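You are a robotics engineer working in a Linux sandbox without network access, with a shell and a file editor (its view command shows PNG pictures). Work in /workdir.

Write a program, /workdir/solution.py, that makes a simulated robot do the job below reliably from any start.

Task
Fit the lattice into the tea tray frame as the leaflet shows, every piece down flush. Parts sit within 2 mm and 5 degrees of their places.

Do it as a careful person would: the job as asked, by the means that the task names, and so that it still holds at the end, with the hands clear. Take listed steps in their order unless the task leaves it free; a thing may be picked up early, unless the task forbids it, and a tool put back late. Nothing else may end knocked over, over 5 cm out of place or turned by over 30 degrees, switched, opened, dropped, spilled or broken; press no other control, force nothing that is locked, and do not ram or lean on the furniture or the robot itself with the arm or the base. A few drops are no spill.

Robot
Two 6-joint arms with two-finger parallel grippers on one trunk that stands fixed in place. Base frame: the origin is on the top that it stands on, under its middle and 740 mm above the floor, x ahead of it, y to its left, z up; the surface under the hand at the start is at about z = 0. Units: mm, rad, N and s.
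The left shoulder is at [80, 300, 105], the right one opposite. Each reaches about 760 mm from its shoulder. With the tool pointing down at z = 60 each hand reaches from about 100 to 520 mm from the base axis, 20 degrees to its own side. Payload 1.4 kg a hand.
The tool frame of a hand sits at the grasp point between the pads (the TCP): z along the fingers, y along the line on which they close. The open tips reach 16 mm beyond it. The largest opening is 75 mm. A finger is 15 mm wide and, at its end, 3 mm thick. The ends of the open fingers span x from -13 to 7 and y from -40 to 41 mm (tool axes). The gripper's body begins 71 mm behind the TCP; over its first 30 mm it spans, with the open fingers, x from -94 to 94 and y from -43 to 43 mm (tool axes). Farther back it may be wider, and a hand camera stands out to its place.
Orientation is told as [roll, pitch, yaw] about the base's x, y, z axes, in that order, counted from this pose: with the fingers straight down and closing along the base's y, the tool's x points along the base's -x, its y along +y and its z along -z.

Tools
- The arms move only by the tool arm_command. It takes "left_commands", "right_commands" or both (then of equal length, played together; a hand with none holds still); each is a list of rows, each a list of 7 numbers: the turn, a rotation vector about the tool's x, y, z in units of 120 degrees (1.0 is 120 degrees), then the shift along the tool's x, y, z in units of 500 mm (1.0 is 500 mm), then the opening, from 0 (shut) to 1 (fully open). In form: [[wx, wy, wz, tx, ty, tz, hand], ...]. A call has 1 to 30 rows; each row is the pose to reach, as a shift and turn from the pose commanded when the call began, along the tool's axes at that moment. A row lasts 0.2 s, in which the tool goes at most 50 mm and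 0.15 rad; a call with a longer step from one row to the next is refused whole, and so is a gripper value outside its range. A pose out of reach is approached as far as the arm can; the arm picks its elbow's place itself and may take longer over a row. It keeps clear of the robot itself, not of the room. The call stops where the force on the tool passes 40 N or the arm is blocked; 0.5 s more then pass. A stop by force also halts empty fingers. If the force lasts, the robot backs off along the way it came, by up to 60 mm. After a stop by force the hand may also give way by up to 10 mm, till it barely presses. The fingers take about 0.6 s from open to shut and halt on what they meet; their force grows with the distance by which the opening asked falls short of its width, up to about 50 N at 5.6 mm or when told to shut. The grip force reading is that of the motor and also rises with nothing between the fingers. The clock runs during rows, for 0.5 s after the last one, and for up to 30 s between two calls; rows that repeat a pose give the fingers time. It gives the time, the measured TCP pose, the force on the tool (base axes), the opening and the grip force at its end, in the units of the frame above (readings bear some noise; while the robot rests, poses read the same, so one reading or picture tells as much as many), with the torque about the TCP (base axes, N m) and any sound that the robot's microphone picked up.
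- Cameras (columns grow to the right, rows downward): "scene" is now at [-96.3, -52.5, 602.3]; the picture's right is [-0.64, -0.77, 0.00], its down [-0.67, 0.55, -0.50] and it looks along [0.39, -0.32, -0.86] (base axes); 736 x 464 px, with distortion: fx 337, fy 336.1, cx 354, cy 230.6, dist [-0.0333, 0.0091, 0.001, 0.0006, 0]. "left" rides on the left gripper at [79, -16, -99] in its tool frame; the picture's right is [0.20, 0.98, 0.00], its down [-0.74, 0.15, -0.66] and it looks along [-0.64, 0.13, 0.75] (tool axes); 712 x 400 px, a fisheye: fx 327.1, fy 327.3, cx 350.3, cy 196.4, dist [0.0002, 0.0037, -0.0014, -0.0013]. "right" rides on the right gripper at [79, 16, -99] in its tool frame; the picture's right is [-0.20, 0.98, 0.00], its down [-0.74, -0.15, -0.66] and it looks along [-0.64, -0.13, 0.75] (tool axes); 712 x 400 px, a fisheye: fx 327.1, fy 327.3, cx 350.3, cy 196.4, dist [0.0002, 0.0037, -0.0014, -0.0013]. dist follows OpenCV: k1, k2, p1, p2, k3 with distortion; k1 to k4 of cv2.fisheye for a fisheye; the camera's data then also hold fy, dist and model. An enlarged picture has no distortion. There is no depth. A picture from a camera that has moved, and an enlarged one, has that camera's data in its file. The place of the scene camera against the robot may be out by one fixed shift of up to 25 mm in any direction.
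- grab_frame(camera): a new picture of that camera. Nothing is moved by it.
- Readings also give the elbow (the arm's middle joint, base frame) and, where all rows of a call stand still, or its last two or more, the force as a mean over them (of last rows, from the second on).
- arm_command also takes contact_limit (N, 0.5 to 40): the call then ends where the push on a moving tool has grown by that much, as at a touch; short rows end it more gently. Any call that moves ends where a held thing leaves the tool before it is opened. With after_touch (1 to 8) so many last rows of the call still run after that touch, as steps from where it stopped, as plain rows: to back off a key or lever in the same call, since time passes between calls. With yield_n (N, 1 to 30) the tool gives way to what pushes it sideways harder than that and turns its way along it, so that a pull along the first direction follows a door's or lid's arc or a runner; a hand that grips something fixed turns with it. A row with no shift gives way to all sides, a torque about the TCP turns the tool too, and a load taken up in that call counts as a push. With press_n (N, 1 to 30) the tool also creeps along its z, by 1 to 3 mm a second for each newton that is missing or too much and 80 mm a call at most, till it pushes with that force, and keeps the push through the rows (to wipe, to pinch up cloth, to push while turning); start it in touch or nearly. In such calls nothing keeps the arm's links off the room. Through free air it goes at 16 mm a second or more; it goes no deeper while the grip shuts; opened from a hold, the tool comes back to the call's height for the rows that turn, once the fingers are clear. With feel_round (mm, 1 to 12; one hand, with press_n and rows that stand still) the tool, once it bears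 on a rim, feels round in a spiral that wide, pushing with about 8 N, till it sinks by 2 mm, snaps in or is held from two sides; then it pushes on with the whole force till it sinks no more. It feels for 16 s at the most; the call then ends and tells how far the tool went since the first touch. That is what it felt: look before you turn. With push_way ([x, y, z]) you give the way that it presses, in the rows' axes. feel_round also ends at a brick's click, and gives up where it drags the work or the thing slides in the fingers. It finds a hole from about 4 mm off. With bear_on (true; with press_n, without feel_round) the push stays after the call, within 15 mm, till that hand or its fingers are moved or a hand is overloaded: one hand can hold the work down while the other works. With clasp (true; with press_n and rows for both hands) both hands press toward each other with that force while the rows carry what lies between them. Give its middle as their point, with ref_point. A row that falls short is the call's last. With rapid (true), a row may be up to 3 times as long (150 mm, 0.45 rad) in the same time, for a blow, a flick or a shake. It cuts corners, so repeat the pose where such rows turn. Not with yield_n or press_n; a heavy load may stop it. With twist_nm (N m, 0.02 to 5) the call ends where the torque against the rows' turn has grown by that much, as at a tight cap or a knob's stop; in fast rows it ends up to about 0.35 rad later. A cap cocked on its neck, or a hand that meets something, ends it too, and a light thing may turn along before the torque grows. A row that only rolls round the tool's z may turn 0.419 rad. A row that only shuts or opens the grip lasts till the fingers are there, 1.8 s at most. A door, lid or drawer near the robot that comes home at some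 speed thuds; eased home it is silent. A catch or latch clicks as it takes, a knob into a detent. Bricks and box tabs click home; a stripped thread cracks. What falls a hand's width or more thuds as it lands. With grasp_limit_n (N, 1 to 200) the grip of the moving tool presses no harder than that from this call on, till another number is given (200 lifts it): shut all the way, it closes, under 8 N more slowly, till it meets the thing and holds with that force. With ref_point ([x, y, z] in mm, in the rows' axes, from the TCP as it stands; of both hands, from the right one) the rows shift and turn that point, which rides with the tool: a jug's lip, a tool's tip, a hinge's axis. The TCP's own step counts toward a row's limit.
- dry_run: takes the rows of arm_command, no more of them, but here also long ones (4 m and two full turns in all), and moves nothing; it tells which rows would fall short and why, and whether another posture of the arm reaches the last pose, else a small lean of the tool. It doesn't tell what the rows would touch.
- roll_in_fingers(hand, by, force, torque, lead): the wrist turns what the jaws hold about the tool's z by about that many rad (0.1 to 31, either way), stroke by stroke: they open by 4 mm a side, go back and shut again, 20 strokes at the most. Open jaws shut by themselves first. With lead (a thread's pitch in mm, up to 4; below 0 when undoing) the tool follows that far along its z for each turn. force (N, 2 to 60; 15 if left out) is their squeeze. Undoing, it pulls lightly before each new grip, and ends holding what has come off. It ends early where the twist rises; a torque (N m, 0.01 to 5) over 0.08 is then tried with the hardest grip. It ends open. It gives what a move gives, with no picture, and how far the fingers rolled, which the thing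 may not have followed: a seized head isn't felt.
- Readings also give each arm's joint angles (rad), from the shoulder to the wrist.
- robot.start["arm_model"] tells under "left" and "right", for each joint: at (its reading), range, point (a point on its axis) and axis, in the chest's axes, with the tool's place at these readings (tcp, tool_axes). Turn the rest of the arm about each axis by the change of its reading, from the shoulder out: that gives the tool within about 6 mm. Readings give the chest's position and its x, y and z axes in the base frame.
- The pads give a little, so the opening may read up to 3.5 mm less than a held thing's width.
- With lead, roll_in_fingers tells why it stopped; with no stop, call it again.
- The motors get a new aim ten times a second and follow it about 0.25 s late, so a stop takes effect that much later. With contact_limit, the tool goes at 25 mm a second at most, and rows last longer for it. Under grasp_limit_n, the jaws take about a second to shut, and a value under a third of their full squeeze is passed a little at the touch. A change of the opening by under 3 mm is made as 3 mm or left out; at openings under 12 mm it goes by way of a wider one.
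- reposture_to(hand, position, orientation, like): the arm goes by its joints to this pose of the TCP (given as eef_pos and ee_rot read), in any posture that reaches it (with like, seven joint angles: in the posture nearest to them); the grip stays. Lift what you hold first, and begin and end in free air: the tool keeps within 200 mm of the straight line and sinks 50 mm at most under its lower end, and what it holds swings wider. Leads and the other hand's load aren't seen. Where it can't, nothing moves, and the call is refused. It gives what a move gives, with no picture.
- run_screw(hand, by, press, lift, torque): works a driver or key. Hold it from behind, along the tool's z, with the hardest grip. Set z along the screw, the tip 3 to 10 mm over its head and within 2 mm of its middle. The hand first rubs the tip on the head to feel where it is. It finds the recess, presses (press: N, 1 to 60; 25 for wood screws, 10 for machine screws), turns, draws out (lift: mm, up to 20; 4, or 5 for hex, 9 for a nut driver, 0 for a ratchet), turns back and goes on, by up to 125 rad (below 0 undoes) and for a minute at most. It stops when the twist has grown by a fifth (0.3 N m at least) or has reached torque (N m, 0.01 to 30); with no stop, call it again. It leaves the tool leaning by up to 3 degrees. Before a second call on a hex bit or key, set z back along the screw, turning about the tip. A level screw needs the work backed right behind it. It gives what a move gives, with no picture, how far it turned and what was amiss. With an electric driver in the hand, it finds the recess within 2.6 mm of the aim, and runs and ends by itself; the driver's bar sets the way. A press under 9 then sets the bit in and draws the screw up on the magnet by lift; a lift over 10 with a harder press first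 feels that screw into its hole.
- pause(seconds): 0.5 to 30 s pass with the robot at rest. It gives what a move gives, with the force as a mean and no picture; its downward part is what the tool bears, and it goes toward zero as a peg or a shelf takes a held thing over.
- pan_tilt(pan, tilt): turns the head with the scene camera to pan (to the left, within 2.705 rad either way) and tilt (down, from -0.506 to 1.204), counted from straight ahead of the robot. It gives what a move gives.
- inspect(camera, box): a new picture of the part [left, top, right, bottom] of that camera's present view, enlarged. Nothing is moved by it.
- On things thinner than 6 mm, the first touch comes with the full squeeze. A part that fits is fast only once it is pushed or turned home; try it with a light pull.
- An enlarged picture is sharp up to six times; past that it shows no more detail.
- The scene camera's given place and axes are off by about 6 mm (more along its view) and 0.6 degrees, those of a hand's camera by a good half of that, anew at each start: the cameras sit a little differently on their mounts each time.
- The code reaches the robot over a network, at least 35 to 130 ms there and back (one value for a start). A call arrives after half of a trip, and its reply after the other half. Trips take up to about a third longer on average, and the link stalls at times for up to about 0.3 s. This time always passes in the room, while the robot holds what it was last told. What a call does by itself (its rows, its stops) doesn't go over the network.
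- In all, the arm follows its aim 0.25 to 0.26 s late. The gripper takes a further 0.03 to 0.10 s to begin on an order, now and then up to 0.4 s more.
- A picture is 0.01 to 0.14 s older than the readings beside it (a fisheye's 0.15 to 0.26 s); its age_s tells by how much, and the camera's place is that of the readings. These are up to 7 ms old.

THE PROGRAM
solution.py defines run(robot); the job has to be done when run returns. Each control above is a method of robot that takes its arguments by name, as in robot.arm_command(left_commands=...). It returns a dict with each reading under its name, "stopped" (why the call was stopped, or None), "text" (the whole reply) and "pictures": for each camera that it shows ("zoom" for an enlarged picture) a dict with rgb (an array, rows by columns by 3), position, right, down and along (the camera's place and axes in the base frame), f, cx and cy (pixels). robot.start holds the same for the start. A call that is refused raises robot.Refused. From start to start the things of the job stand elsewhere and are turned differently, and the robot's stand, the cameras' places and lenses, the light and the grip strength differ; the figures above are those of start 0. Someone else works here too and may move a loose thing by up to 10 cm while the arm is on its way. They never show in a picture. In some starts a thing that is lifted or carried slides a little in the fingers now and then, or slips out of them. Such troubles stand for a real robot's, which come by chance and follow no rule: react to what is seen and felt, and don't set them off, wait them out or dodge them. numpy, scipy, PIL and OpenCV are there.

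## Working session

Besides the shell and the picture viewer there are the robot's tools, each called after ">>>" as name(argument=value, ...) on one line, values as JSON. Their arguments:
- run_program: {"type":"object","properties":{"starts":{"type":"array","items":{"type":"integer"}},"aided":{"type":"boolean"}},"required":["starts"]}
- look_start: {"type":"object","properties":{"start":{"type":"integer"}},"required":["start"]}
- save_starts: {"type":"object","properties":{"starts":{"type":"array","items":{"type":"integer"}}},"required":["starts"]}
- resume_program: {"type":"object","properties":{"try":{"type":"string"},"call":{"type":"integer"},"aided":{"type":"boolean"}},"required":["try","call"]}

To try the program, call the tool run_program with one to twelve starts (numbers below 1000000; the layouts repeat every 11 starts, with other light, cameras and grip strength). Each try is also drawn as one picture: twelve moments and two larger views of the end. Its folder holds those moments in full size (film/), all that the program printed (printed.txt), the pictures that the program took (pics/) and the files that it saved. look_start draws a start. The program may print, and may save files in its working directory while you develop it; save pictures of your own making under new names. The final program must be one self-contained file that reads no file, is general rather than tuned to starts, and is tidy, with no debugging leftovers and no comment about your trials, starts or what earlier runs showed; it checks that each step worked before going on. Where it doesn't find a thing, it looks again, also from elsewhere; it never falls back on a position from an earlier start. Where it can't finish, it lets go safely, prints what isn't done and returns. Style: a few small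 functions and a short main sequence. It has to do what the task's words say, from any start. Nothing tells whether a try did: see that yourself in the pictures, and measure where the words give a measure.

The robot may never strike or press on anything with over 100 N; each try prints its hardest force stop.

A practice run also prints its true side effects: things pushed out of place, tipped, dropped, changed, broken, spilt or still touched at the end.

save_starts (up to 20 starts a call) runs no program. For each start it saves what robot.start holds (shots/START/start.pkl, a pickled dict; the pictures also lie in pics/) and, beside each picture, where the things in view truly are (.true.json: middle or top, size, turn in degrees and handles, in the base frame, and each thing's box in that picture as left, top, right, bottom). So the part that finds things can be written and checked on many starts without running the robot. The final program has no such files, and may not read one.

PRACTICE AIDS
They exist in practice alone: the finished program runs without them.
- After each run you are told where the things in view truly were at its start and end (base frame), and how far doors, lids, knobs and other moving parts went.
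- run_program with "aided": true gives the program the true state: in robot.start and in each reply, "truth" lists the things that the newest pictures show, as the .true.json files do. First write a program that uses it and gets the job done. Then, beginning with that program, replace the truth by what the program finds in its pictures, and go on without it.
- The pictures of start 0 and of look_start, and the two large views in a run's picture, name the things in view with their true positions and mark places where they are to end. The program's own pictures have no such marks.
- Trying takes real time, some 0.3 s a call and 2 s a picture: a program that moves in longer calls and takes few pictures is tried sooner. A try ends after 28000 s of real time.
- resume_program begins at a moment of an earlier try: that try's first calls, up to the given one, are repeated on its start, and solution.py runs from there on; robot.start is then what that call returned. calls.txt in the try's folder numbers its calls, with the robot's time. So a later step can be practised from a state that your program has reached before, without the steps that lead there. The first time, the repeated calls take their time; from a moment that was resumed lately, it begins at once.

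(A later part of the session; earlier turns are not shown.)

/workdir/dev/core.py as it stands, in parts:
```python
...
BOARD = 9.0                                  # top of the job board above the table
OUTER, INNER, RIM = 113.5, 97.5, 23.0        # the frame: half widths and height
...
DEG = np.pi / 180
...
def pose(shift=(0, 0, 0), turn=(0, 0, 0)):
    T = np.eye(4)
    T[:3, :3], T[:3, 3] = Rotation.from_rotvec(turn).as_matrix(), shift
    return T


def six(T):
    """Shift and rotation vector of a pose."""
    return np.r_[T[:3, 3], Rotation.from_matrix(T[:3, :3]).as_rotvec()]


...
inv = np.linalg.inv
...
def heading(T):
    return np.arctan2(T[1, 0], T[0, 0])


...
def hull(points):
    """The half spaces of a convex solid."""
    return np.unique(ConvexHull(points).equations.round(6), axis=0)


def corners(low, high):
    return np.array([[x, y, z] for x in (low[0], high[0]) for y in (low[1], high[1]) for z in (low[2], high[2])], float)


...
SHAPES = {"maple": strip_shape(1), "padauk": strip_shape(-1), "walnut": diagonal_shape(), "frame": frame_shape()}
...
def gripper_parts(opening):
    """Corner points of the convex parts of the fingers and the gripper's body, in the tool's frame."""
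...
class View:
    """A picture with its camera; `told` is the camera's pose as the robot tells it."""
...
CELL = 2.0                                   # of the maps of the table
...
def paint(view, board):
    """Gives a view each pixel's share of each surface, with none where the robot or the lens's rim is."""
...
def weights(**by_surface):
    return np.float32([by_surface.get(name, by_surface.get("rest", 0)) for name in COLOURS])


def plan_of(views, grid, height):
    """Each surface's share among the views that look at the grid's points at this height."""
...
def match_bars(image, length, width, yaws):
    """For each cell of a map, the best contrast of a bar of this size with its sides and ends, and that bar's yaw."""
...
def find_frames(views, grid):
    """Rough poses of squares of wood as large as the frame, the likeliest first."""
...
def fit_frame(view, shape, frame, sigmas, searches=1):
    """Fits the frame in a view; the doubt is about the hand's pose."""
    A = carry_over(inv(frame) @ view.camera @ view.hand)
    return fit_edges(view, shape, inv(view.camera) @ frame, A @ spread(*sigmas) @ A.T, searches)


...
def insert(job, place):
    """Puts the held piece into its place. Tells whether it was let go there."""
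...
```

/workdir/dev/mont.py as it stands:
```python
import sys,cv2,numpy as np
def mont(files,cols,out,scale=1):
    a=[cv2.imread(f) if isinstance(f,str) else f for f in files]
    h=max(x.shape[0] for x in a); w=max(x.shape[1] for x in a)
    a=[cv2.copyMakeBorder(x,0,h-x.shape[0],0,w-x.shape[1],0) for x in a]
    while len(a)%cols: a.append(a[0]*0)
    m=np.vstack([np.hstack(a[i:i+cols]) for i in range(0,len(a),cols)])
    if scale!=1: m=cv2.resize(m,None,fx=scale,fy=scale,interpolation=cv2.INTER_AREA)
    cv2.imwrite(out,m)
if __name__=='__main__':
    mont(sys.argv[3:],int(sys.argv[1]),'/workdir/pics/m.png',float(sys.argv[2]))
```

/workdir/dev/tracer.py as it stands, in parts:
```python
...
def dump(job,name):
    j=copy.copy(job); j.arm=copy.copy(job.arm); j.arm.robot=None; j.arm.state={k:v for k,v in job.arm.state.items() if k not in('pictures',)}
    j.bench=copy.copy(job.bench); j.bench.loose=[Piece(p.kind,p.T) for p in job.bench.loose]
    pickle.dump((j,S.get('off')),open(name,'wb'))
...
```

>>> run_program(starts=[77,78,79,80,81,82,83,84,85,86,98])

```text
start 77: the program ran to its end; ended at 879 s after 623 calls; force stops 0; side effects: none; picture: runs/048_start77/film.png
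truly, at the start (base frame, mm): tea tray frame middle [320.0, -300.0, 21.0], turned -90.0 degrees; maple lattice strip middle [353.0, 44.0, 18.0], turned -180.0 degrees; maple lattice strip middle [280.0, -5.0, 18.0], turned 0.0 degrees; maple lattice strip middle [280.0, -50.0, 18.0], turned 0.0 degrees; padauk lattice strip middle [280.0, -550.0, 18.0], turned 0.0 degrees; padauk lattice strip middle [280.0, -595.0, 18.0], turned 0.0 degrees; padauk lattice strip middle [382.0, -628.0, 18.0], turned 176.0 degrees; walnut diagonal middle [84.0, -121.0, 9.0], turned -121.0 degrees; walnut diagonal middle [142.0, -377.0, 9.0], turned 45.0 degrees; walnut diagonal middle [144.0, -503.0, 14.0], turned -172.0 degrees; walnut diagonal middle [205.0, -460.0, 18.0], turned 0.0 degrees; walnut diagonal middle [295.0, -95.0, 18.0], turned 0.0 degrees; walnut diagonal middle [295.0, -140.0, 18.0], turned 0.0 degrees; walnut diagonal middle [295.0, -505.0, 18.0], turned 0.0 degrees; walnut diagonal middle [333.0, -672.0, 18.0], turned -151.0 degrees; mdf backing board middle [430.0, 250.0, 9.0], turned -90.0 degrees
truly, at the end (base frame, mm): tea tray frame middle [320.0, -300.0, 21.0], turned -90.0 degrees; maple lattice strip middle [371.0, -300.0, 23.0], turned -90.0 degrees; maple lattice strip middle [320.0, -300.0, 23.0], turned 90.0 degrees; maple lattice strip middle [269.0, -300.0, 23.0], turned -90.0 degrees; padauk lattice strip middle [320.0, -300.0, 23.0], turned 0.0 degrees; padauk lattice strip middle [320.0, -249.0, 23.0], turned 0.0 degrees; padauk lattice strip middle [320.0, -351.0, 23.0], turned -180.0 degrees; walnut diagonal middle [294.0, -223.0, 23.0], turned -135.0 degrees; walnut diagonal middle [244.0, -325.0, 23.0], turned -45.0 degrees; walnut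 diagonal middle [295.0, -376.0, 23.0], turned 135.0 degrees; walnut diagonal middle [397.0, -274.0, 23.0], turned -45.0 degrees; walnut diagonal middle [243.0, -274.0, 23.0], turned 45.0 degrees; walnut diagonal middle [345.0, -224.0, 23.0], turned -45.0 degrees; walnut diagonal middle [346.0, -377.0, 23.0], turned 45.0 degrees; walnut diagonal middle [397.0, -326.0, 23.0], turned -135.0 degrees; mdf backing board middle [430.0, 250.0, 9.0], turned -90.0 degrees
All pieces are fitted and flush.

start 78: the program ran to its end; ended at 1015 s after 707 calls; force stops 0; side effects: none; picture: runs/048_start78/film.png
truly, at the start (base frame, mm): tea tray frame middle [320.0, -300.0, 21.0], turned -90.0 degrees; maple lattice strip middle [280.0, 40.0, 18.0], turned 0.0 degrees; maple lattice strip middle [280.0, -5.0, 18.0], turned 0.0 degrees; maple lattice strip middle [280.0, -50.0, 18.0], turned 0.0 degrees; padauk lattice strip middle [280.0, -550.0, 18.0], turned 0.0 degrees; padauk lattice strip middle [365.0, -590.0, 18.0], turned -9.0 degrees; padauk lattice strip middle [280.0, -640.0, 18.0], turned 0.0 degrees; walnut diagonal middle [145.0, -93.0, 14.0], turned -30.0 degrees; walnut diagonal middle [151.0, -178.0, 15.0], turned -161.0 degrees; walnut diagonal middle [259.0, -503.0, 18.0], turned 23.0 degrees; walnut diagonal middle [166.0, -503.0, 18.0], turned 8.0 degrees; walnut diagonal middle [295.0, -95.0, 18.0], turned 0.0 degrees; walnut diagonal middle [295.0, -140.0, 18.0], turned 0.0 degrees; walnut diagonal middle [353.0, -714.0, 10.0], turned -122.0 degrees; walnut diagonal middle [295.0, -460.0, 18.0], turned 0.0 degrees; mdf backing board middle [430.0, 250.0, 9.0], turned -90.0 degrees
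truly, at the end (base frame, mm): tea tray frame middle [320.0, -300.0, 21.0], turned -90.0 degrees; maple lattice strip middle [371.0, -300.0, 23.0], turned 90.0 degrees; maple lattice strip middle [320.0, -300.0, 23.0], turned 90.0 degrees; maple lattice strip middle [269.0, -300.0, 23.0], turned -90.0 degrees; padauk lattice strip middle [320.0, -300.0, 23.0], turned 0.0 degrees; padauk lattice strip middle [320.0, -351.0, 23.0], turned 0.0 degrees; padauk lattice strip middle [320.0, -249.0, 23.0], turned 0.0 degrees; walnut diagonal middle [243.0, -274.0, 23.0], turned -135.0 degrees; walnut diagonal middle [244.0, -325.0, 23.0], turned 135.0 degrees; walnut diagonal middle [346.0, -223.0, 23.0], turned -45.0 degrees; walnut diagonal middle [295.0, -223.0, 23.0], turned -135.0 degrees; walnut diagonal middle [346.0, -377.0, 23.0], turned 45.0 degrees; walnut diagonal middle [396.0, -275.0, 23.0], turned -45.0 degrees; walnut diagonal middle [295.0, -377.0, 23.0], turned -45.0 degrees; walnut diagonal middle [397.0, -325.0, 23.0], turned 45.0 degrees; mdf backing board middle [430.0, 250.0, 9.0], turned -90.0 degrees
Looking again: there is no room to set a piece down.
All pieces are fitted and flush.

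start 79: the program ran to its end; ended at 1132 s after 762 calls; force stops 0; side effects: none; picture: runs/048_start79/film.png
truly, at the start (base frame, mm): tea tray frame middle [320.0, -300.0, 21.0], turned -90.0 degrees; maple lattice strip middle [361.0, 42.0, 18.0], turned -176.0 degrees; maple lattice strip middle [280.0, -5.0, 18.0], turned 0.0 degrees; maple lattice strip middle [323.0, -48.0, 18.0], turned -4.0 degrees; padauk lattice strip middle [344.0, -570.0, 18.0], turned 1.0 degrees; padauk lattice strip middle [280.0, -595.0, 18.0], turned 0.0 degrees; padauk lattice strip middle [304.0, -692.0, 18.0], turned -162.0 degrees; walnut diagonal middle [155.0, -110.0, 16.0], turned 3.0 degrees; walnut diagonal middle [148.0, -209.0, 10.0], turned -50.0 degrees; walnut diagonal middle [182.0, -469.0, 18.0], turned -53.0 degrees; walnut diagonal middle [70.0, -472.0, 9.0], turned -135.0 degrees; walnut diagonal middle [295.0, -95.0, 18.0], turned 0.0 degrees; walnut diagonal middle [295.0, -140.0, 18.0], turned 0.0 degrees; walnut diagonal middle [295.0, -505.0, 18.0], turned 0.0 degrees; walnut diagonal middle [295.0, -460.0, 18.0], turned 0.0 degrees; mdf backing board middle [430.0, 250.0, 9.0], turned -90.0 degrees
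truly, at the end (base frame, mm): tea tray frame middle [320.0, -300.0, 21.0], turned -90.0 degrees; maple lattice strip middle [269.0, -300.0, 23.0], turned 90.0 degrees; maple lattice strip middle [320.0, -300.0, 23.0], turned -90.0 degrees; maple lattice strip middle [371.0, -300.0, 23.0], turned -90.0 degrees; padauk lattice strip middle [320.0, -249.0, 23.0], turned 0.0 degrees; padauk lattice strip middle [320.0, -300.0, 23.0], turned 0.0 degrees; padauk lattice strip middle [320.0, -351.0, 23.0], turned -180.0 degrees; walnut diagonal middle [244.0, -274.0, 23.0], turned 45.0 degrees; walnut diagonal middle [244.0, -325.0, 23.0], turned 135.0 degrees; walnut diagonal middle [295.0, -223.0, 23.0], turned 45.0 degrees; walnut diagonal middle [295.0, -376.0, 23.0], turned -44.0 degrees; walnut diagonal middle [346.0, -376.0, 23.0], turned 45.0 degrees; walnut diagonal middle [346.0, -223.0, 23.0], turned -45.0 degrees; walnut diagonal middle [397.0, -274.0, 23.0], turned -45.0 degrees; walnut diagonal middle [397.0, -325.0, 23.0], turned 45.0 degrees; mdf backing board middle [430.0, 250.0, 9.0], turned -90.0 degrees
Looking again: a padauk piece has not gone into its place.
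All pieces are fitted and flush.

start 80: the program ran to its end; ended at 1034 s after 721 calls; force stops 0; side effects: none; picture: runs/048_start80/film.png
truly, at the start (base frame, mm): tea tray frame middle [320.0, -300.0, 21.0], turned -90.0 degrees; maple lattice strip middle [360.0, 40.0, 18.0], turned -178.0 degrees; maple lattice strip middle [280.0, -5.0, 18.0], turned 0.0 degrees; maple lattice strip middle [280.0, -50.0, 18.0], turned 0.0 degrees; padauk lattice strip middle [280.0, -550.0, 18.0], turned 0.0 degrees; padauk lattice strip middle [280.0, -595.0, 18.0], turned 0.0 degrees; padauk lattice strip middle [280.0, -640.0, 18.0], turned 0.0 degrees; walnut diagonal middle [91.0, -83.0, 9.0], turned 132.0 degrees; walnut diagonal middle [205.0, -505.0, 18.0], turned 0.0 degrees; walnut diagonal middle [169.0, -469.0, 18.0], turned 179.0 degrees; walnut diagonal middle [295.0, -95.0, 18.0], turned 0.0 degrees; walnut diagonal middle [295.0, -140.0, 18.0], turned 0.0 degrees; walnut diagonal middle [287.0, -684.0, 18.0], turned 12.0 degrees; walnut diagonal middle [295.0, -460.0, 18.0], turned 0.0 degrees; mdf backing board middle [430.0, 250.0, 9.0], turned -90.0 degrees; lattice tray job board middle [320.0, -300.0, 5.0], turned -90.0 degrees
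truly, at the end (base frame, mm): tea tray frame middle [320.0, -300.0, 21.0], turned -90.0 degrees; maple lattice strip middle [371.0, -300.0, 23.0], turned 90.0 degrees; maple lattice strip middle [269.0, -300.0, 23.0], turned 90.0 degrees; maple lattice strip middle [320.0, -300.0, 23.0], turned -90.0 degrees; padauk lattice strip middle [320.0, -300.0, 23.0], turned 0.0 degrees; padauk lattice strip middle [320.0, -351.0, 23.0], turned 0.0 degrees; padauk lattice strip middle [320.0, -249.0, 23.0], turned 0.0 degrees; walnut diagonal middle [295.0, -376.0, 23.0], turned 135.0 degrees; walnut diagonal middle [243.0, -274.0, 23.0], turned -135.0 degrees; walnut diagonal middle [397.0, -325.0, 23.0], turned 45.0 degrees; walnut diagonal middle [243.0, -325.0, 23.0], turned -45.0 degrees; walnut diagonal middle [346.0, -223.0, 23.0], turned -45.0 degrees; walnut diagonal middle [345.0, -377.0, 23.0], turned 45.0 degrees; walnut diagonal middle [294.0, -224.0, 23.0], turned 45.0 degrees; walnut diagonal middle [397.0, -274.0, 23.0], turned -45.0 degrees; mdf backing board middle [430.0, 250.0, 9.0], turned -90.0 degrees
All pieces are fitted and flush.

start 81: the program ran to its end; ended at 966 s after 652 calls; force stops 0; side effects: none; picture: runs/048_start81/film.png
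truly, at the start (base frame, mm): tea tray frame middle [320.0, -300.0, 21.0], turned -90.0 degrees; maple lattice strip middle [280.0, 40.0, 18.0], turned 0.0 degrees; maple lattice strip middle [280.0, -5.0, 18.0], turned 0.0 degrees; maple lattice strip middle [280.0, -50.0, 18.0], turned 0.0 degrees; padauk lattice strip middle [333.0, -582.0, 18.0], turned 179.0 degrees; padauk lattice strip middle [320.0, -683.0, 18.0], turned 176.0 degrees; padauk lattice strip middle [280.0, -640.0, 18.0], turned 0.0 degrees; walnut diagonal middle [95.0, -126.0, 9.0], turned -26.0 degrees; walnut diagonal middle [203.0, -457.0, 18.0], turned -82.0 degrees; walnut diagonal middle [205.0, -505.0, 18.0], turned 0.0 degrees; walnut diagonal middle [109.0, -467.0, 9.0], turned 48.0 degrees; walnut diagonal middle [295.0, -95.0, 18.0], turned 0.0 degrees; walnut diagonal middle [295.0, -140.0, 18.0], turned 0.0 degrees; walnut diagonal middle [309.0, -531.0, 18.0], turned 115.0 degrees; walnut diagonal middle [295.0, -460.0, 18.0], turned 0.0 degrees; mdf backing board middle [430.0, 250.0, 9.0], turned -90.0 degrees
truly, at the end (base frame, mm): tea tray frame middle [320.0, -300.0, 21.0], turned -90.0 degrees; maple lattice strip middle [320.0, -300.0, 23.0], turned 90.0 degrees; maple lattice strip middle [269.0, -300.0, 23.0], turned 90.0 degrees; maple lattice strip middle [371.0, -300.0, 23.0], turned 90.0 degrees; padauk lattice strip middle [320.0, -300.0, 23.0], turned -180.0 degrees; padauk lattice strip middle [320.0, -351.0, 23.0], turned 180.0 degrees; padauk lattice strip middle [320.0, -249.0, 23.0], turned 0.0 degrees; walnut diagonal middle [294.0, -224.0, 23.0], turned -135.0 degrees; walnut diagonal middle [244.0, -275.0, 23.0], turned 45.0 degrees; walnut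 diagonal middle [396.0, -325.0, 23.0], turned 45.0 degrees; walnut diagonal middle [294.0, -376.0, 23.0], turned -45.0 degrees; walnut diagonal middle [346.0, -224.0, 23.0], turned -45.0 degrees; walnut diagonal middle [346.0, -377.0, 23.0], turned 45.0 degrees; walnut diagonal middle [243.0, -325.0, 23.0], turned 136.0 degrees; walnut diagonal middle [397.0, -274.0, 23.0], turned -45.0 degrees; mdf backing board middle [430.0, 250.0, 9.0], turned -90.0 degrees
All pieces are fitted and flush.

start 82: the program ran to its end; ended at 1084 s after 792 calls; force stops 0; side effects: none; picture: runs/048_start82/film.png
truly, at the start (base frame, mm): tea tray frame middle [320.0, -300.0, 21.0], turned -90.0 degrees; maple lattice strip middle [280.0, 40.0, 18.0], turned 0.0 degrees; maple lattice strip middle [280.0, -5.0, 18.0], turned 0.0 degrees; maple lattice strip middle [280.0, -50.0, 18.0], turned 0.0 degrees; padauk lattice strip middle [280.0, -550.0, 18.0], turned 0.0 degrees; padauk lattice strip middle [357.0, -685.0, 18.0], turned 172.0 degrees; padauk lattice strip middle [374.0, -592.0, 18.0], turned 11.0 degrees; walnut diagonal middle [156.0, -115.0, 9.0], turned 86.0 degrees; walnut diagonal middle [106.0, -186.0, 9.0], turned -99.0 degrees; walnut diagonal middle [205.0, -505.0, 18.0], turned 0.0 degrees; walnut diagonal middle [100.0, -509.0, 9.0], turned -60.0 degrees; walnut diagonal middle [295.0, -95.0, 18.0], turned 0.0 degrees; walnut diagonal middle [295.0, -140.0, 18.0], turned 0.0 degrees; walnut diagonal middle [295.0, -505.0, 18.0], turned 0.0 degrees; walnut diagonal middle [291.0, -432.0, 18.0], turned -2.0 degrees; mdf backing board middle [430.0, 250.0, 9.0], turned -90.0 degrees
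truly, at the end (base frame, mm): tea tray frame middle [320.0, -300.0, 21.0], turned -90.0 degrees; maple lattice strip middle [371.0, -300.0, 23.0], turned 90.0 degrees; maple lattice strip middle [269.0, -300.0, 23.0], turned 90.0 degrees; maple lattice strip middle [320.0, -300.0, 23.0], turned 90.0 degrees; padauk lattice strip middle [320.0, -300.0, 23.0], turned 0.0 degrees; padauk lattice strip middle [320.0, -351.0, 23.0], turned -180.0 degrees; padauk lattice strip middle [320.0, -249.0, 23.0], turned 0.0 degrees; walnut diagonal middle [294.0, -224.0, 23.0], turned 45.0 degrees; walnut diagonal middle [244.0, -325.0, 23.0], turned 135.0 degrees; walnut diagonal middle [397.0, -274.0, 23.0], turned -45.0 degrees; walnut diagonal middle [294.0, -377.0, 23.0], turned -45.0 degrees; walnut diagonal middle [345.0, -223.0, 23.0], turned -45.0 degrees; walnut diagonal middle [345.0, -377.0, 23.0], turned 46.0 degrees; walnut diagonal middle [397.0, -325.0, 23.0], turned 45.0 degrees; walnut diagonal middle [243.0, -275.0, 23.0], turned 45.0 degrees; mdf backing board middle [430.0, 250.0, 9.0], turned -90.0 degrees
Looking again: a walnut piece has not gone into its place.
All pieces are fitted and flush.

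start 83: the program ran to its end; ended at 955 s after 652 calls; force stops 0; side effects: none; picture: runs/048_start83/film.png
truly, at the start (base frame, mm): tea tray frame middle [320.0, -300.0, 21.0], turned -90.0 degrees; maple lattice strip middle [280.0, 40.0, 18.0], turned 0.0 degrees; maple lattice strip middle [280.0, -5.0, 18.0], turned 0.0 degrees; maple lattice strip middle [280.0, -50.0, 18.0], turned 0.0 degrees; padauk lattice strip middle [280.0, -550.0, 18.0], turned 0.0 degrees; padauk lattice strip middle [374.0, -598.0, 18.0], turned 4.0 degrees; padauk lattice strip middle [280.0, -640.0, 18.0], turned 0.0 degrees; walnut diagonal middle [142.0, -110.0, 14.0], turned 16.0 degrees; walnut diagonal middle [94.0, -159.0, 9.0], turned 16.0 degrees; walnut diagonal middle [67.0, -463.0, 9.0], turned 166.0 degrees; walnut diagonal middle [220.0, -482.0, 18.0], turned -130.0 degrees; walnut diagonal middle [295.0, -95.0, 18.0], turned 0.0 degrees; walnut diagonal middle [295.0, -140.0, 18.0], turned 0.0 degrees; walnut diagonal middle [295.0, -460.0, 18.0], turned 0.0 degrees; mdf backing board middle [430.0, 250.0, 9.0], turned -90.0 degrees; buffing cloth middle [128.0, -859.0, 20.0], its own corners [[16.0, -883.0, 1.0], [123.0, -880.0, 1.0], [251.0, -781.0, 1.0], [109.0, -914.0, 22.0]], 20% lying open
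truly, at the end (base frame, mm): tea tray frame middle [320.0, -300.0, 21.0], turned -90.0 degrees; maple lattice strip middle [269.0, -300.0, 23.0], turned 90.0 degrees; maple lattice strip middle [320.0, -300.0, 23.0], turned 90.0 degrees; maple lattice strip middle [371.0, -300.0, 23.0], turned 90.0 degrees; padauk lattice strip middle [320.0, -351.0, 23.0], turned 0.0 degrees; padauk lattice strip middle [320.0, -300.0, 23.0], turned 0.0 degrees; padauk lattice strip middle [320.0, -249.0, 23.0], turned 0.0 degrees; walnut diagonal middle [243.0, -325.0, 23.0], turned -45.0 degrees; walnut diagonal middle [244.0, -274.0, 23.0], turned 45.0 degrees; walnut diagonal middle [295.0, -223.0, 23.0], turned 45.0 degrees; walnut diagonal middle [397.0, -274.0, 23.0], turned 135.0 degrees; walnut diagonal middle [346.0, -223.0, 23.0], turned -45.0 degrees; walnut diagonal middle [345.0, -377.0, 23.0], turned 45.0 degrees; walnut diagonal middle [294.0, -376.0, 23.0], turned -45.0 degrees; walnut diagonal middle [396.0, -326.0, 23.0], turned 45.0 degrees; mdf backing board middle [430.0, 250.0, 9.0], turned -90.0 degrees
All pieces are fitted and flush.

start 84: the program ran to its end; ended at 1045 s after 726 calls; force stops 0; side effects: none; picture: runs/048_start84/film.png
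truly, at the start (base frame, mm): tea tray frame middle [320.0, -300.0, 21.0], turned -90.0 degrees; maple lattice strip middle [280.0, 40.0, 18.0], turned 0.0 degrees; maple lattice strip middle [280.0, -5.0, 18.0], turned 0.0 degrees; maple lattice strip middle [280.0, -50.0, 18.0], turned 0.0 degrees; padauk lattice strip middle [323.0, -532.0, 18.0], turned -177.0 degrees; padauk lattice strip middle [280.0, -595.0, 18.0], turned 0.0 degrees; padauk lattice strip middle [280.0, -640.0, 18.0], turned 0.0 degrees; walnut diagonal middle [205.0, -95.0, 18.0], turned 0.0 degrees; walnut diagonal middle [142.0, -149.0, 13.0], turned -141.0 degrees; walnut diagonal middle [76.0, -477.0, 9.0], turned 84.0 degrees; walnut diagonal middle [205.0, -460.0, 18.0], turned 0.0 degrees; walnut diagonal middle [295.0, -95.0, 18.0], turned 0.0 degrees; walnut diagonal middle [295.0, -140.0, 18.0], turned 0.0 degrees; walnut diagonal middle [295.0, -505.0, 18.0], turned 0.0 degrees; walnut diagonal middle [347.0, -713.0, 5.0], turned -8.0 degrees; mdf backing board middle [430.0, 250.0, 9.0], turned -90.0 degrees
truly, at the end (base frame, mm): 
All pieces are fitted and flush.

start 85: the program ran to its end; ended at 908 s after 629 calls; force stops 0; side effects: none; picture: runs/048_start85/film.png
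truly, at the start (base frame, mm): tea tray frame middle [320.0, -300.0, 21.0], turned -90.0 degrees; maple lattice strip middle [280.0, 40.0, 18.0], turned 0.0 degrees; maple lattice strip middle [280.0, -5.0, 18.0], turned 0.0 degrees; maple lattice strip middle [390.0, -40.0, 18.0], turned -177.0 degrees; padauk lattice strip middle [283.0, -567.0, 18.0], turned 178.0 degrees; padauk lattice strip middle [280.0, -595.0, 18.0], turned 0.0 degrees; padauk lattice strip middle [280.0, -640.0, 18.0], turned 0.0 degrees; walnut diagonal middle [112.0, -108.0, 9.0], turned -9.0 degrees; walnut diagonal middle [130.0, -176.0, 9.0], turned 51.0 degrees; walnut diagonal middle [110.0, -485.0, 9.0], turned 72.0 degrees; walnut diagonal middle [218.0, -473.0, 18.0], turned 170.0 degrees; walnut diagonal middle [295.0, -95.0, 18.0], turned 0.0 degrees; walnut diagonal middle [295.0, -140.0, 18.0], turned 0.0 degrees; walnut diagonal middle [295.0, -505.0, 18.0], turned 0.0 degrees; walnut diagonal middle [295.0, -460.0, 18.0], turned 0.0 degrees; mdf backing board middle [430.0, 250.0, 9.0], turned -90.0 degrees
truly, at the end (base frame, mm): tea tray frame middle [320.0, -300.0, 21.0], turned -90.0 degrees; maple lattice strip middle [320.0, -300.0, 23.0], turned -90.0 degrees; maple lattice strip middle [269.0, -300.0, 23.0], turned -90.0 degrees; maple lattice strip middle [371.0, -300.0, 23.0], turned 90.0 degrees; padauk lattice strip middle [320.0, -351.0, 23.0], turned -180.0 degrees; padauk lattice strip middle [320.0, -300.0, 23.0], turned 0.0 degrees; padauk lattice strip middle [320.0, -249.0, 23.0], turned 0.0 degrees; walnut diagonal middle [295.0, -223.0, 23.0], turned -135.0 degrees; walnut diagonal middle [244.0, -325.0, 23.0], turned -45.0 degrees; walnut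 diagonal middle [294.0, -376.0, 23.0], turned 135.0 degrees; walnut diagonal middle [397.0, -326.0, 23.0], turned -135.0 degrees; walnut diagonal middle [244.0, -274.0, 23.0], turned 45.0 degrees; walnut diagonal middle [346.0, -223.0, 23.0], turned -45.0 degrees; walnut diagonal middle [346.0, -376.0, 23.0], turned 45.0 degrees; walnut diagonal middle [397.0, -274.0, 23.0], turned -45.0 degrees; mdf backing board middle [430.0, 250.0, 9.0], turned -90.0 degrees
All pieces are fitted and flush.

start 86: the program ran to its end; ended at 589 s after 471 calls; force stops 0; side effects: none; picture: runs/048_start86/film.png
truly, at the start (base frame, mm): tea tray frame middle [320.0, -300.0, 21.0], turned -90.0 degrees; maple lattice strip middle [323.0, 17.0, 18.0], turned -180.0 degrees; maple lattice strip middle [280.0, -5.0, 18.0], turned 0.0 degrees; maple lattice strip middle [365.0, -49.0, 18.0], turned -177.0 degrees; padauk lattice strip middle [280.0, -550.0, 18.0], turned 0.0 degrees; padauk lattice strip middle [280.0, -595.0, 18.0], turned 0.0 degrees; padauk lattice strip middle [280.0, -640.0, 18.0], turned 0.0 degrees; walnut diagonal middle [205.0, -95.0, 18.0], turned 0.0 degrees; walnut diagonal middle [145.0, -296.0, 14.0], turned -26.0 degrees; walnut diagonal middle [80.0, -473.0, 9.0], turned -105.0 degrees; walnut diagonal middle [205.0, -460.0, 18.0], turned 0.0 degrees; walnut diagonal middle [295.0, -95.0, 18.0], turned 0.0 degrees; walnut diagonal middle [295.0, -140.0, 18.0], turned 0.0 degrees; walnut diagonal middle [277.0, -712.0, 5.0], turned -6.0 degrees; walnut diagonal middle [295.0, -460.0, 18.0], turned 0.0 degrees; mdf backing board middle [430.0, 250.0, 9.0], turned -90.0 degrees
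truly, at the end (base frame, mm): tea tray frame middle [360.0, -334.0, 21.0], turned -90.0 degrees; maple lattice strip middle [323.0, 17.0, 18.0], turned -180.0 degrees; maple lattice strip middle [280.0, -5.0, 18.0], turned 0.0 degrees; maple lattice strip middle [365.0, -49.0, 18.0], turned -177.0 degrees; padauk lattice strip middle [280.0, -550.0, 18.0], turned 0.0 degrees; padauk lattice strip middle [280.0, -595.0, 18.0], turned 0.0 degrees; padauk lattice strip middle [280.0, -640.0, 18.0], turned 0.0 degrees; walnut diagonal middle [205.0, -95.0, 18.0], turned 0.0 degrees; walnut diagonal middle [145.0, -296.0, 14.0], turned -26.0 degrees; walnut diagonal middle [80.0, -473.0, 9.0], turned -105.0 degrees; walnut diagonal middle [205.0, -460.0, 18.0], turned 0.0 degrees; walnut diagonal middle [295.0, -95.0, 18.0], turned 0.0 degrees; walnut diagonal middle [295.0, -140.0, 18.0], turned 0.0 degrees; walnut diagonal middle [277.0, -712.0, 5.0], turned -6.0 degrees; walnut diagonal middle [295.0, -460.0, 18.0], turned 0.0 degrees; mdf backing board middle [430.0, 250.0, 9.0], turned -90.0 degrees
Looking again: the frame is not seen clearly.
Looking again: the frame is not to be seen.
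Looking again: the frame is not to be seen.
Looking again: the frame is not to be seen.
Looking again: the frame is not to be seen.
Looking again: the frame is not to be seen.
Looking again: the frame is not to be seen.
Looking again: the frame is not to be seen.
Looking again: the frame is not to be seen.
Looking again: the frame is not to be seen.
Looking again: the frame is not to be seen.
Looking again: the frame is not to be seen.
Looking again: the frame is not to be seen.
Looking again: the frame is not to be seen.
Looking again: the frame is not to be seen.
Looking again: the frame is not to be seen.
Not fitted or not flush: maple, maple, maple, padauk, padauk, padauk, walnut, walnut, walnut, walnut, walnut, walnut, walnut, walnut.

start 98: the program ran to its end; ended at 1066 s after 755 calls; force stops 0; side effects: none; picture: runs/048_start98/film.png
truly, at the start (base frame, mm): tea tray frame middle [320.0, -300.0, 21.0], turned -90.0 degrees; maple lattice strip middle [280.0, 40.0, 18.0], turned 0.0 degrees; maple lattice strip middle [280.0, -5.0, 18.0], turned 0.0 degrees; maple lattice strip middle [280.0, -50.0, 18.0], turned 0.0 degrees; padauk lattice strip middle [280.0, -550.0, 18.0], turned 0.0 degrees; padauk lattice strip middle [280.0, -595.0, 18.0], turned 0.0 degrees; padauk lattice strip middle [280.0, -640.0, 18.0], turned 0.0 degrees; walnut diagonal middle [168.0, -108.0, 18.0], turned -81.0 degrees; walnut diagonal middle [152.0, -300.0, 5.0], turned -96.0 degrees; walnut diagonal middle [233.0, -477.0, 18.0], turned 92.0 degrees; walnut diagonal middle [80.0, -468.0, 9.0], turned -166.0 degrees; walnut diagonal middle [295.0, -95.0, 18.0], turned 0.0 degrees; walnut diagonal middle [295.0, -140.0, 18.0], turned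 0.0 degrees; walnut diagonal middle [285.0, -716.0, 5.0], turned -5.0 degrees; walnut diagonal middle [295.0, -460.0, 18.0], turned 0.0 degrees; mdf backing board middle [430.0, 250.0, 9.0], turned -90.0 degrees
truly, at the end (base frame, mm): 
All pieces are fitted and flush.
```

```bash
cd /workdir; ls runs/048_start86/pics/*_right.png | head -32 | xargs -n1 basename | tr '\n' ' '; f=$(ls runs/048_start86/pics/*_right.png | sed -n '4,6p;9,11p;14,17p;20,22p;26,28p'); python dev/mont.py 4 0.5 $f
```

```text
000_right.png 006_right.png 008_right.png 010_right.png 013_right.png 015_right.png 017_right.png 021_right.png 023_right.png 026_right.png 028_right.png 030_right.png 033_right.png 036_right.png 038_right.png 041_right.png 043_right.png 049_right.png 052_right.png 054_right.png 056_right.png 058_right.png 061_right.png 065_right.png 067_right.png 070_right.png 072_right.png 074_right.png 077_right.png 085_right.png 087_right.png 089_right.png 
```

View /workdir/pics/m.png

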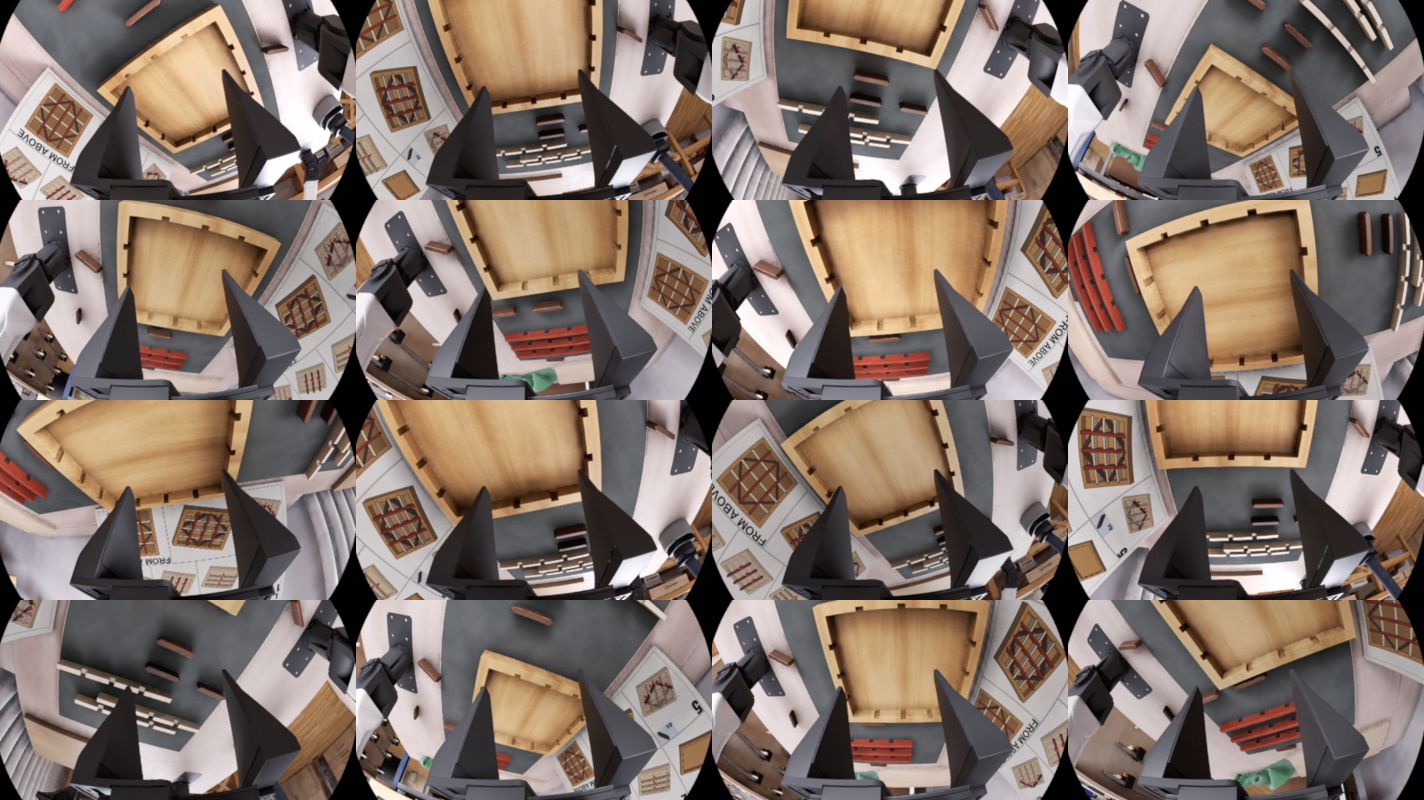

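```bash
cd /workdir && cat > dev/t86.py <<'E'
import sys,glob,re,json
sys.path.insert(0,'/workdir/dev')
from core import *
from PIL import Image
def load(p,opening=75):
    d=json.load(open(p[:-4]+'.json')); d['rgb']=np.array(Image.open(p).convert('RGB')); v=View(d)
    H=np.eye(4); H[:3,:3]=Rotation.from_matrix(np.c_[[-.2,.98,0],[-.74,-.15,-.66],[-.64,-.13,.75]]).as_matrix(); H[:3,3]=(79,16,-99)
    v.hand=inv(H); v.opening=opening
    v.covers=[(v.hand,[hull(q) for q in gripper_parts(opening+1)],6),(inv(v.camera)@pose((80,-300,0)),[hull(corners((-45,-45,0),(45,45,220)))],0)]
    return v
def files(run): return sorted(glob.glob(f'/workdir/runs/{run}/pics/*_right.png'),key=lambda p:int(re.search(r'(\d+)_right',p).group(1)))[1:]
grid=np.array([80,-300])+np.stack(np.meshgrid(np.arange(-60,480,CELL),np.arange(-500,480,CELL)),-1)
if __name__=='__main__':
    f=files('048_start86')
    for a in (0,16,28,40):
        views=[paint(load(p),None) for p in f[a:a+12]]
        wood=plan_of(views,grid,BOARD+RIM/2)@weights(frame=1,maple=.5,padauk=.5,walnut=.5)
        c,y=match_bars(wood,2*OUTER,2*OUTER,np.arange(-45,45,2)*DEG)
        print('survey',a,'best contrast',c.max().round(2),grid[np.unravel_index(c.argmax(),c.shape)])
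        cv2.imwrite(f'/workdir/pics/wood{a}.png',np.uint8(wood.clip(0,1)*255))
        for frame in list(find_frames(views,grid))+[pose((360,-334,32) if a else (320,-300,32))]:
            fits=[fit_frame(v,SHAPES['frame'],frame,(8,8,7,3.5,3.5,3.5),2) for v in views]
            print('  ',frame[:2,3],round(heading(frame)/DEG),[(round(float(x.share),2),x.count) for x in fits])
E
python dev/t86.py
```

```text
survey 0 best contrast 0.21 [ 328. -274.]
   [ 328. -274.] 3 [(0.58, 205), (0.06, 104), (0.93, 286), (1.0, 288), (0.97, 237), (0.87, 31), (0.67, 203), (0.8, 152), (0.83, 391), (0.83, 282), (0.85, 183), (0.0, 0)]
   [ 320. -300.] 0 [(0.41, 238), (0.95, 142), (0.95, 285), (0.99, 288), (1.0, 238), (0.0, 0), (0.69, 185), (0.86, 162), (0.83, 391), (0.85, 282), (0.84, 184), (0.43, 127)]
survey 16 best contrast 0.18 [ 368. -310.]
   [ 360. -334.] 0 [(0.02, 326), (0.99, 146), (1.0, 345), (1.0, 270), (0.0, 0), (0.0, 0), (0.47, 146), (0.36, 195), (0.77, 137), (0.84, 372), (0.76, 292), (0.83, 63)]
survey 28 best contrast 0.17 [ 362. -306.]
   [ 360. -334.] 0 [(0.25, 88), (0.97, 145), (1.0, 204), (0.89, 407), (0.99, 271), (0.0, 0), (0.61, 153), (0.78, 153), (0.86, 472), (0.83, 282), (0.83, 83), (0.0, 0)]
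survey 40 best contrast 0.18 [ 362. -306.]
   [ 360. -334.] 0 [(0.13, 179), (0.94, 139), (0.99, 328), (1.0, 306), (1.0, 186), (0.0, 0), (0.29, 77), (0.55, 141), (0.79, 299), (0.93, 324), (0.77, 194), (0.0, 0)]
```

```bash
cd /workdir && cat > dev/t86b.py <<'E'
from t86 import *
f=files('048_start86')[16:28]
pal=np.float32([[60,60,60],[255,255,255],[0,200,255],[255,255,0],[0,0,255],[0,140,0]])
out=[]
for p in [f[k] for k in (1,2,3,8,9,10)]:
    v=paint(load(p),None)
    out+=[v.rgb[...,::-1].copy(),np.uint8(np.float32(v.surfaces)@pal)]
from mont import mont
mont(out,4,'/workdir/pics/m.png',0.5)
E
cd dev && python t86b.py
```

```text
(no output)
```

View /workdir/pics/m.png

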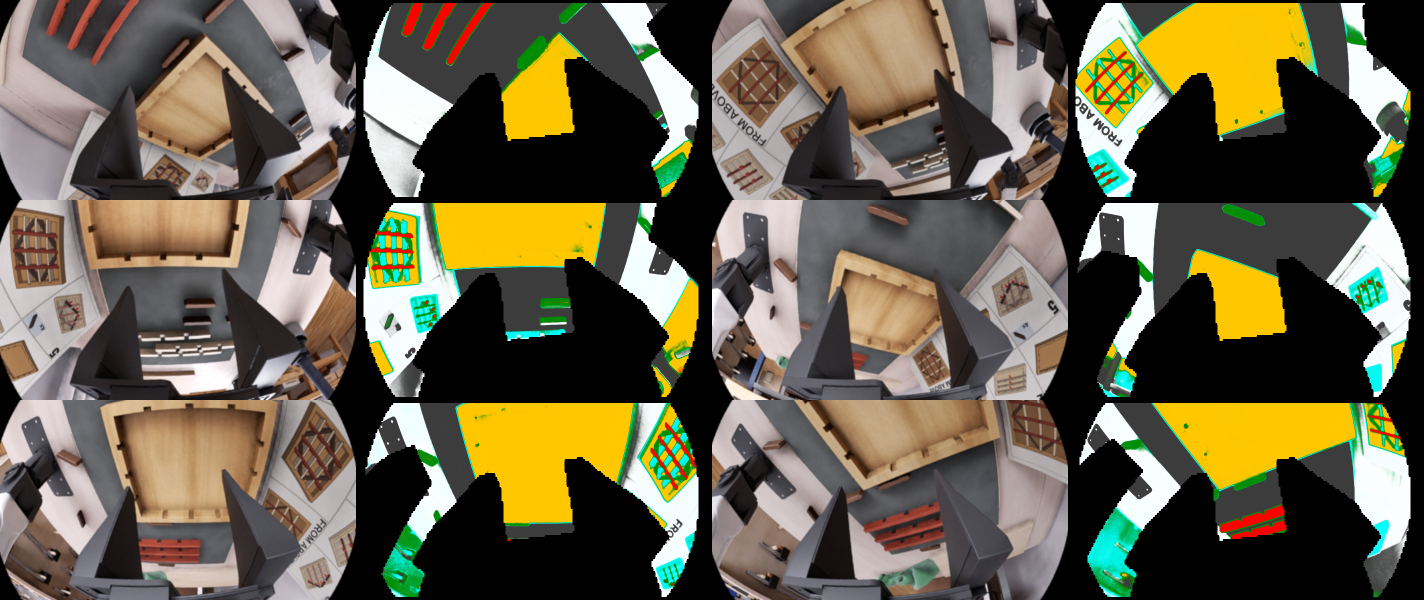

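```bash
cd /workdir/dev && cat > t86c.py <<'E'
from t86 import *
import os,pickle
from multiprocessing import Pool
def one(run):
    views=[paint(load(p),None) for p in files(run)[:12]]
    wood=plan_of(views,grid,BOARD+RIM/2)@weights(frame=1,maple=.5,padauk=.5,walnut=.5)
    c,y=match_bars(wood,2*OUTER,2*OUTER,np.arange(-45,45,2)*DEG)
    at=np.unravel_index(c.argmax(),c.shape)
    frame=pose((*grid[at],32),(0,0,y[at]))
    fits=[fit_frame(v,SHAPES['frame'],frame,(8,8,7,3.5,3.5,3.5),2) for v in views]
    offs=[six(inv(pose((320,-300,32)))@v.camera@x.T) for v,x in zip(views,fits)]
    wrong=[fit_frame(v,SHAPES['frame'],pose((*(grid[at]+d),32)),(3,3,2,.7,.7,1.5),1) for v in views[2:5]+views[8:11] for d in ((0,51),(45,-40))]
    return run,wood,c.max(),grid[at],[(x.share,x.count) for x in fits],offs,[(x.share,x.count) for x in wrong]
runs=sorted(os.path.basename(r) for r in glob.glob('/workdir/runs/04[78]_*'))
with Pool(3) as p: R=p.map(one,runs)
pickle.dump(R,open('/tmp/t86.pkl','wb'))
for run,wood,c,at,fits,offs,wrong in R:
    print(run[4:],round(float(c),2),at,' '.join(f'{s:.2f}'[1:] if s<.995 else '1.0' for s,n in fits if n>150),'| wrong',round(max([s for s,n in wrong if n>150]+[0]),2))
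from mont import mont
mont([cv2.cvtColor(np.uint8(r[1].clip(0,1)*255),cv2.COLOR_GRAY2BGR)[100:400] for r in R],8,'/workdir/pics/m.png',0.6)
E
nproc; time python t86c.py
```

```text
2
start66 0.64 [ 324. -302.] .76 .97 1.0 1.0 1.0 .95 1.0 1.0 1.0 | wrong 0.52
start67 0.66 [ 324. -304.] .98 .99 1.0 1.0 .96 .99 1.0 1.0 | wrong 0.5
start68 0.87 [ 318. -290.] .79 .98 1.0 .99 1.0 .97 .99 1.0 .91 | wrong 0.47
start69 0.55 [ 314. -296.] .77 .97 .99 1.0 1.0 .46 .99 1.0 .88 | wrong 0.49
start70 0.87 [ 316. -302.] .98 .97 .99 1.0 1.0 .99 .99 .99 .86 | wrong 0.41
start71 0.68 [ 320. -300.] .75 .98 1.0 1.0 1.0 .96 1.0 1.0 1.0 | wrong 0.53
start72 0.86 [ 310. -306.] .75 .99 1.0 1.0 1.0 .49 1.0 1.0 1.0 | wrong 0.52
start73 0.52 [ 324. -300.] .98 .97 1.0 1.0 1.0 1.0 1.0 1.0 | wrong 0.52
start74 0.3 [ 332. -284.] .50 .58 1.0 1.0 1.0 1.0 1.0 1.0 | wrong 0.42
start75 0.32 [ 334. -322.] 1.0 1.0 1.0 .31 1.0 1.0 .99 | wrong 0.45
start87 0.64 [ 322. -298.] .98 1.0 1.0 1.0 1.0 1.0 1.0 .97 | wrong 0.51
start77 0.68 [ 324. -302.] .98 .99 1.0 1.0 1.0 .96 1.0 1.0 1.0 | wrong 0.52
start78 0.66 [ 324. -304.] .99 1.0 1.0 1.0 .95 .99 .99 1.0 | wrong 0.48
start79 0.8 [ 318. -290.] .79 .97 1.0 1.0 1.0 .99 1.0 1.0 .92 | wrong 0.48
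start80 0.71 [ 316. -296.] .98 .98 1.0 1.0 1.0 .96 .99 1.0 .99 | wrong 0.54
start81 0.82 [ 316. -298.] .78 .99 .99 1.0 1.0 .94 1.0 1.0 .97 | wrong 0.51
start82 0.82 [ 318. -300.] .98 .98 1.0 1.0 1.0 .92 1.0 1.0 1.0 | wrong 0.54
start83 0.87 [ 310. -306.] .77 .99 1.0 1.0 1.0 .96 .99 1.0 .86 | wrong 0.49
start84 0.44 [ 328. -294.] .94 .98 1.0 1.0 1.0 .99 1.0 .95 | wrong 0.42
start85 0.24 [ 336. -282.] .51 .78 .99 1.0 1.0 1.0 1.0 1.0 | wrong 0.4
start86 0.21 [ 328. -274.] .58 .93 1.0 .97 .67 .80 .83 .83 .85 | wrong 0.31
start98 0.66 [ 322. -298.] .94 .98 1.0 .99 1.0 1.0 .98 .98 | wrong 0.49
real	1m17.035s
user	2m30.216s
sys	0m0.770s
```

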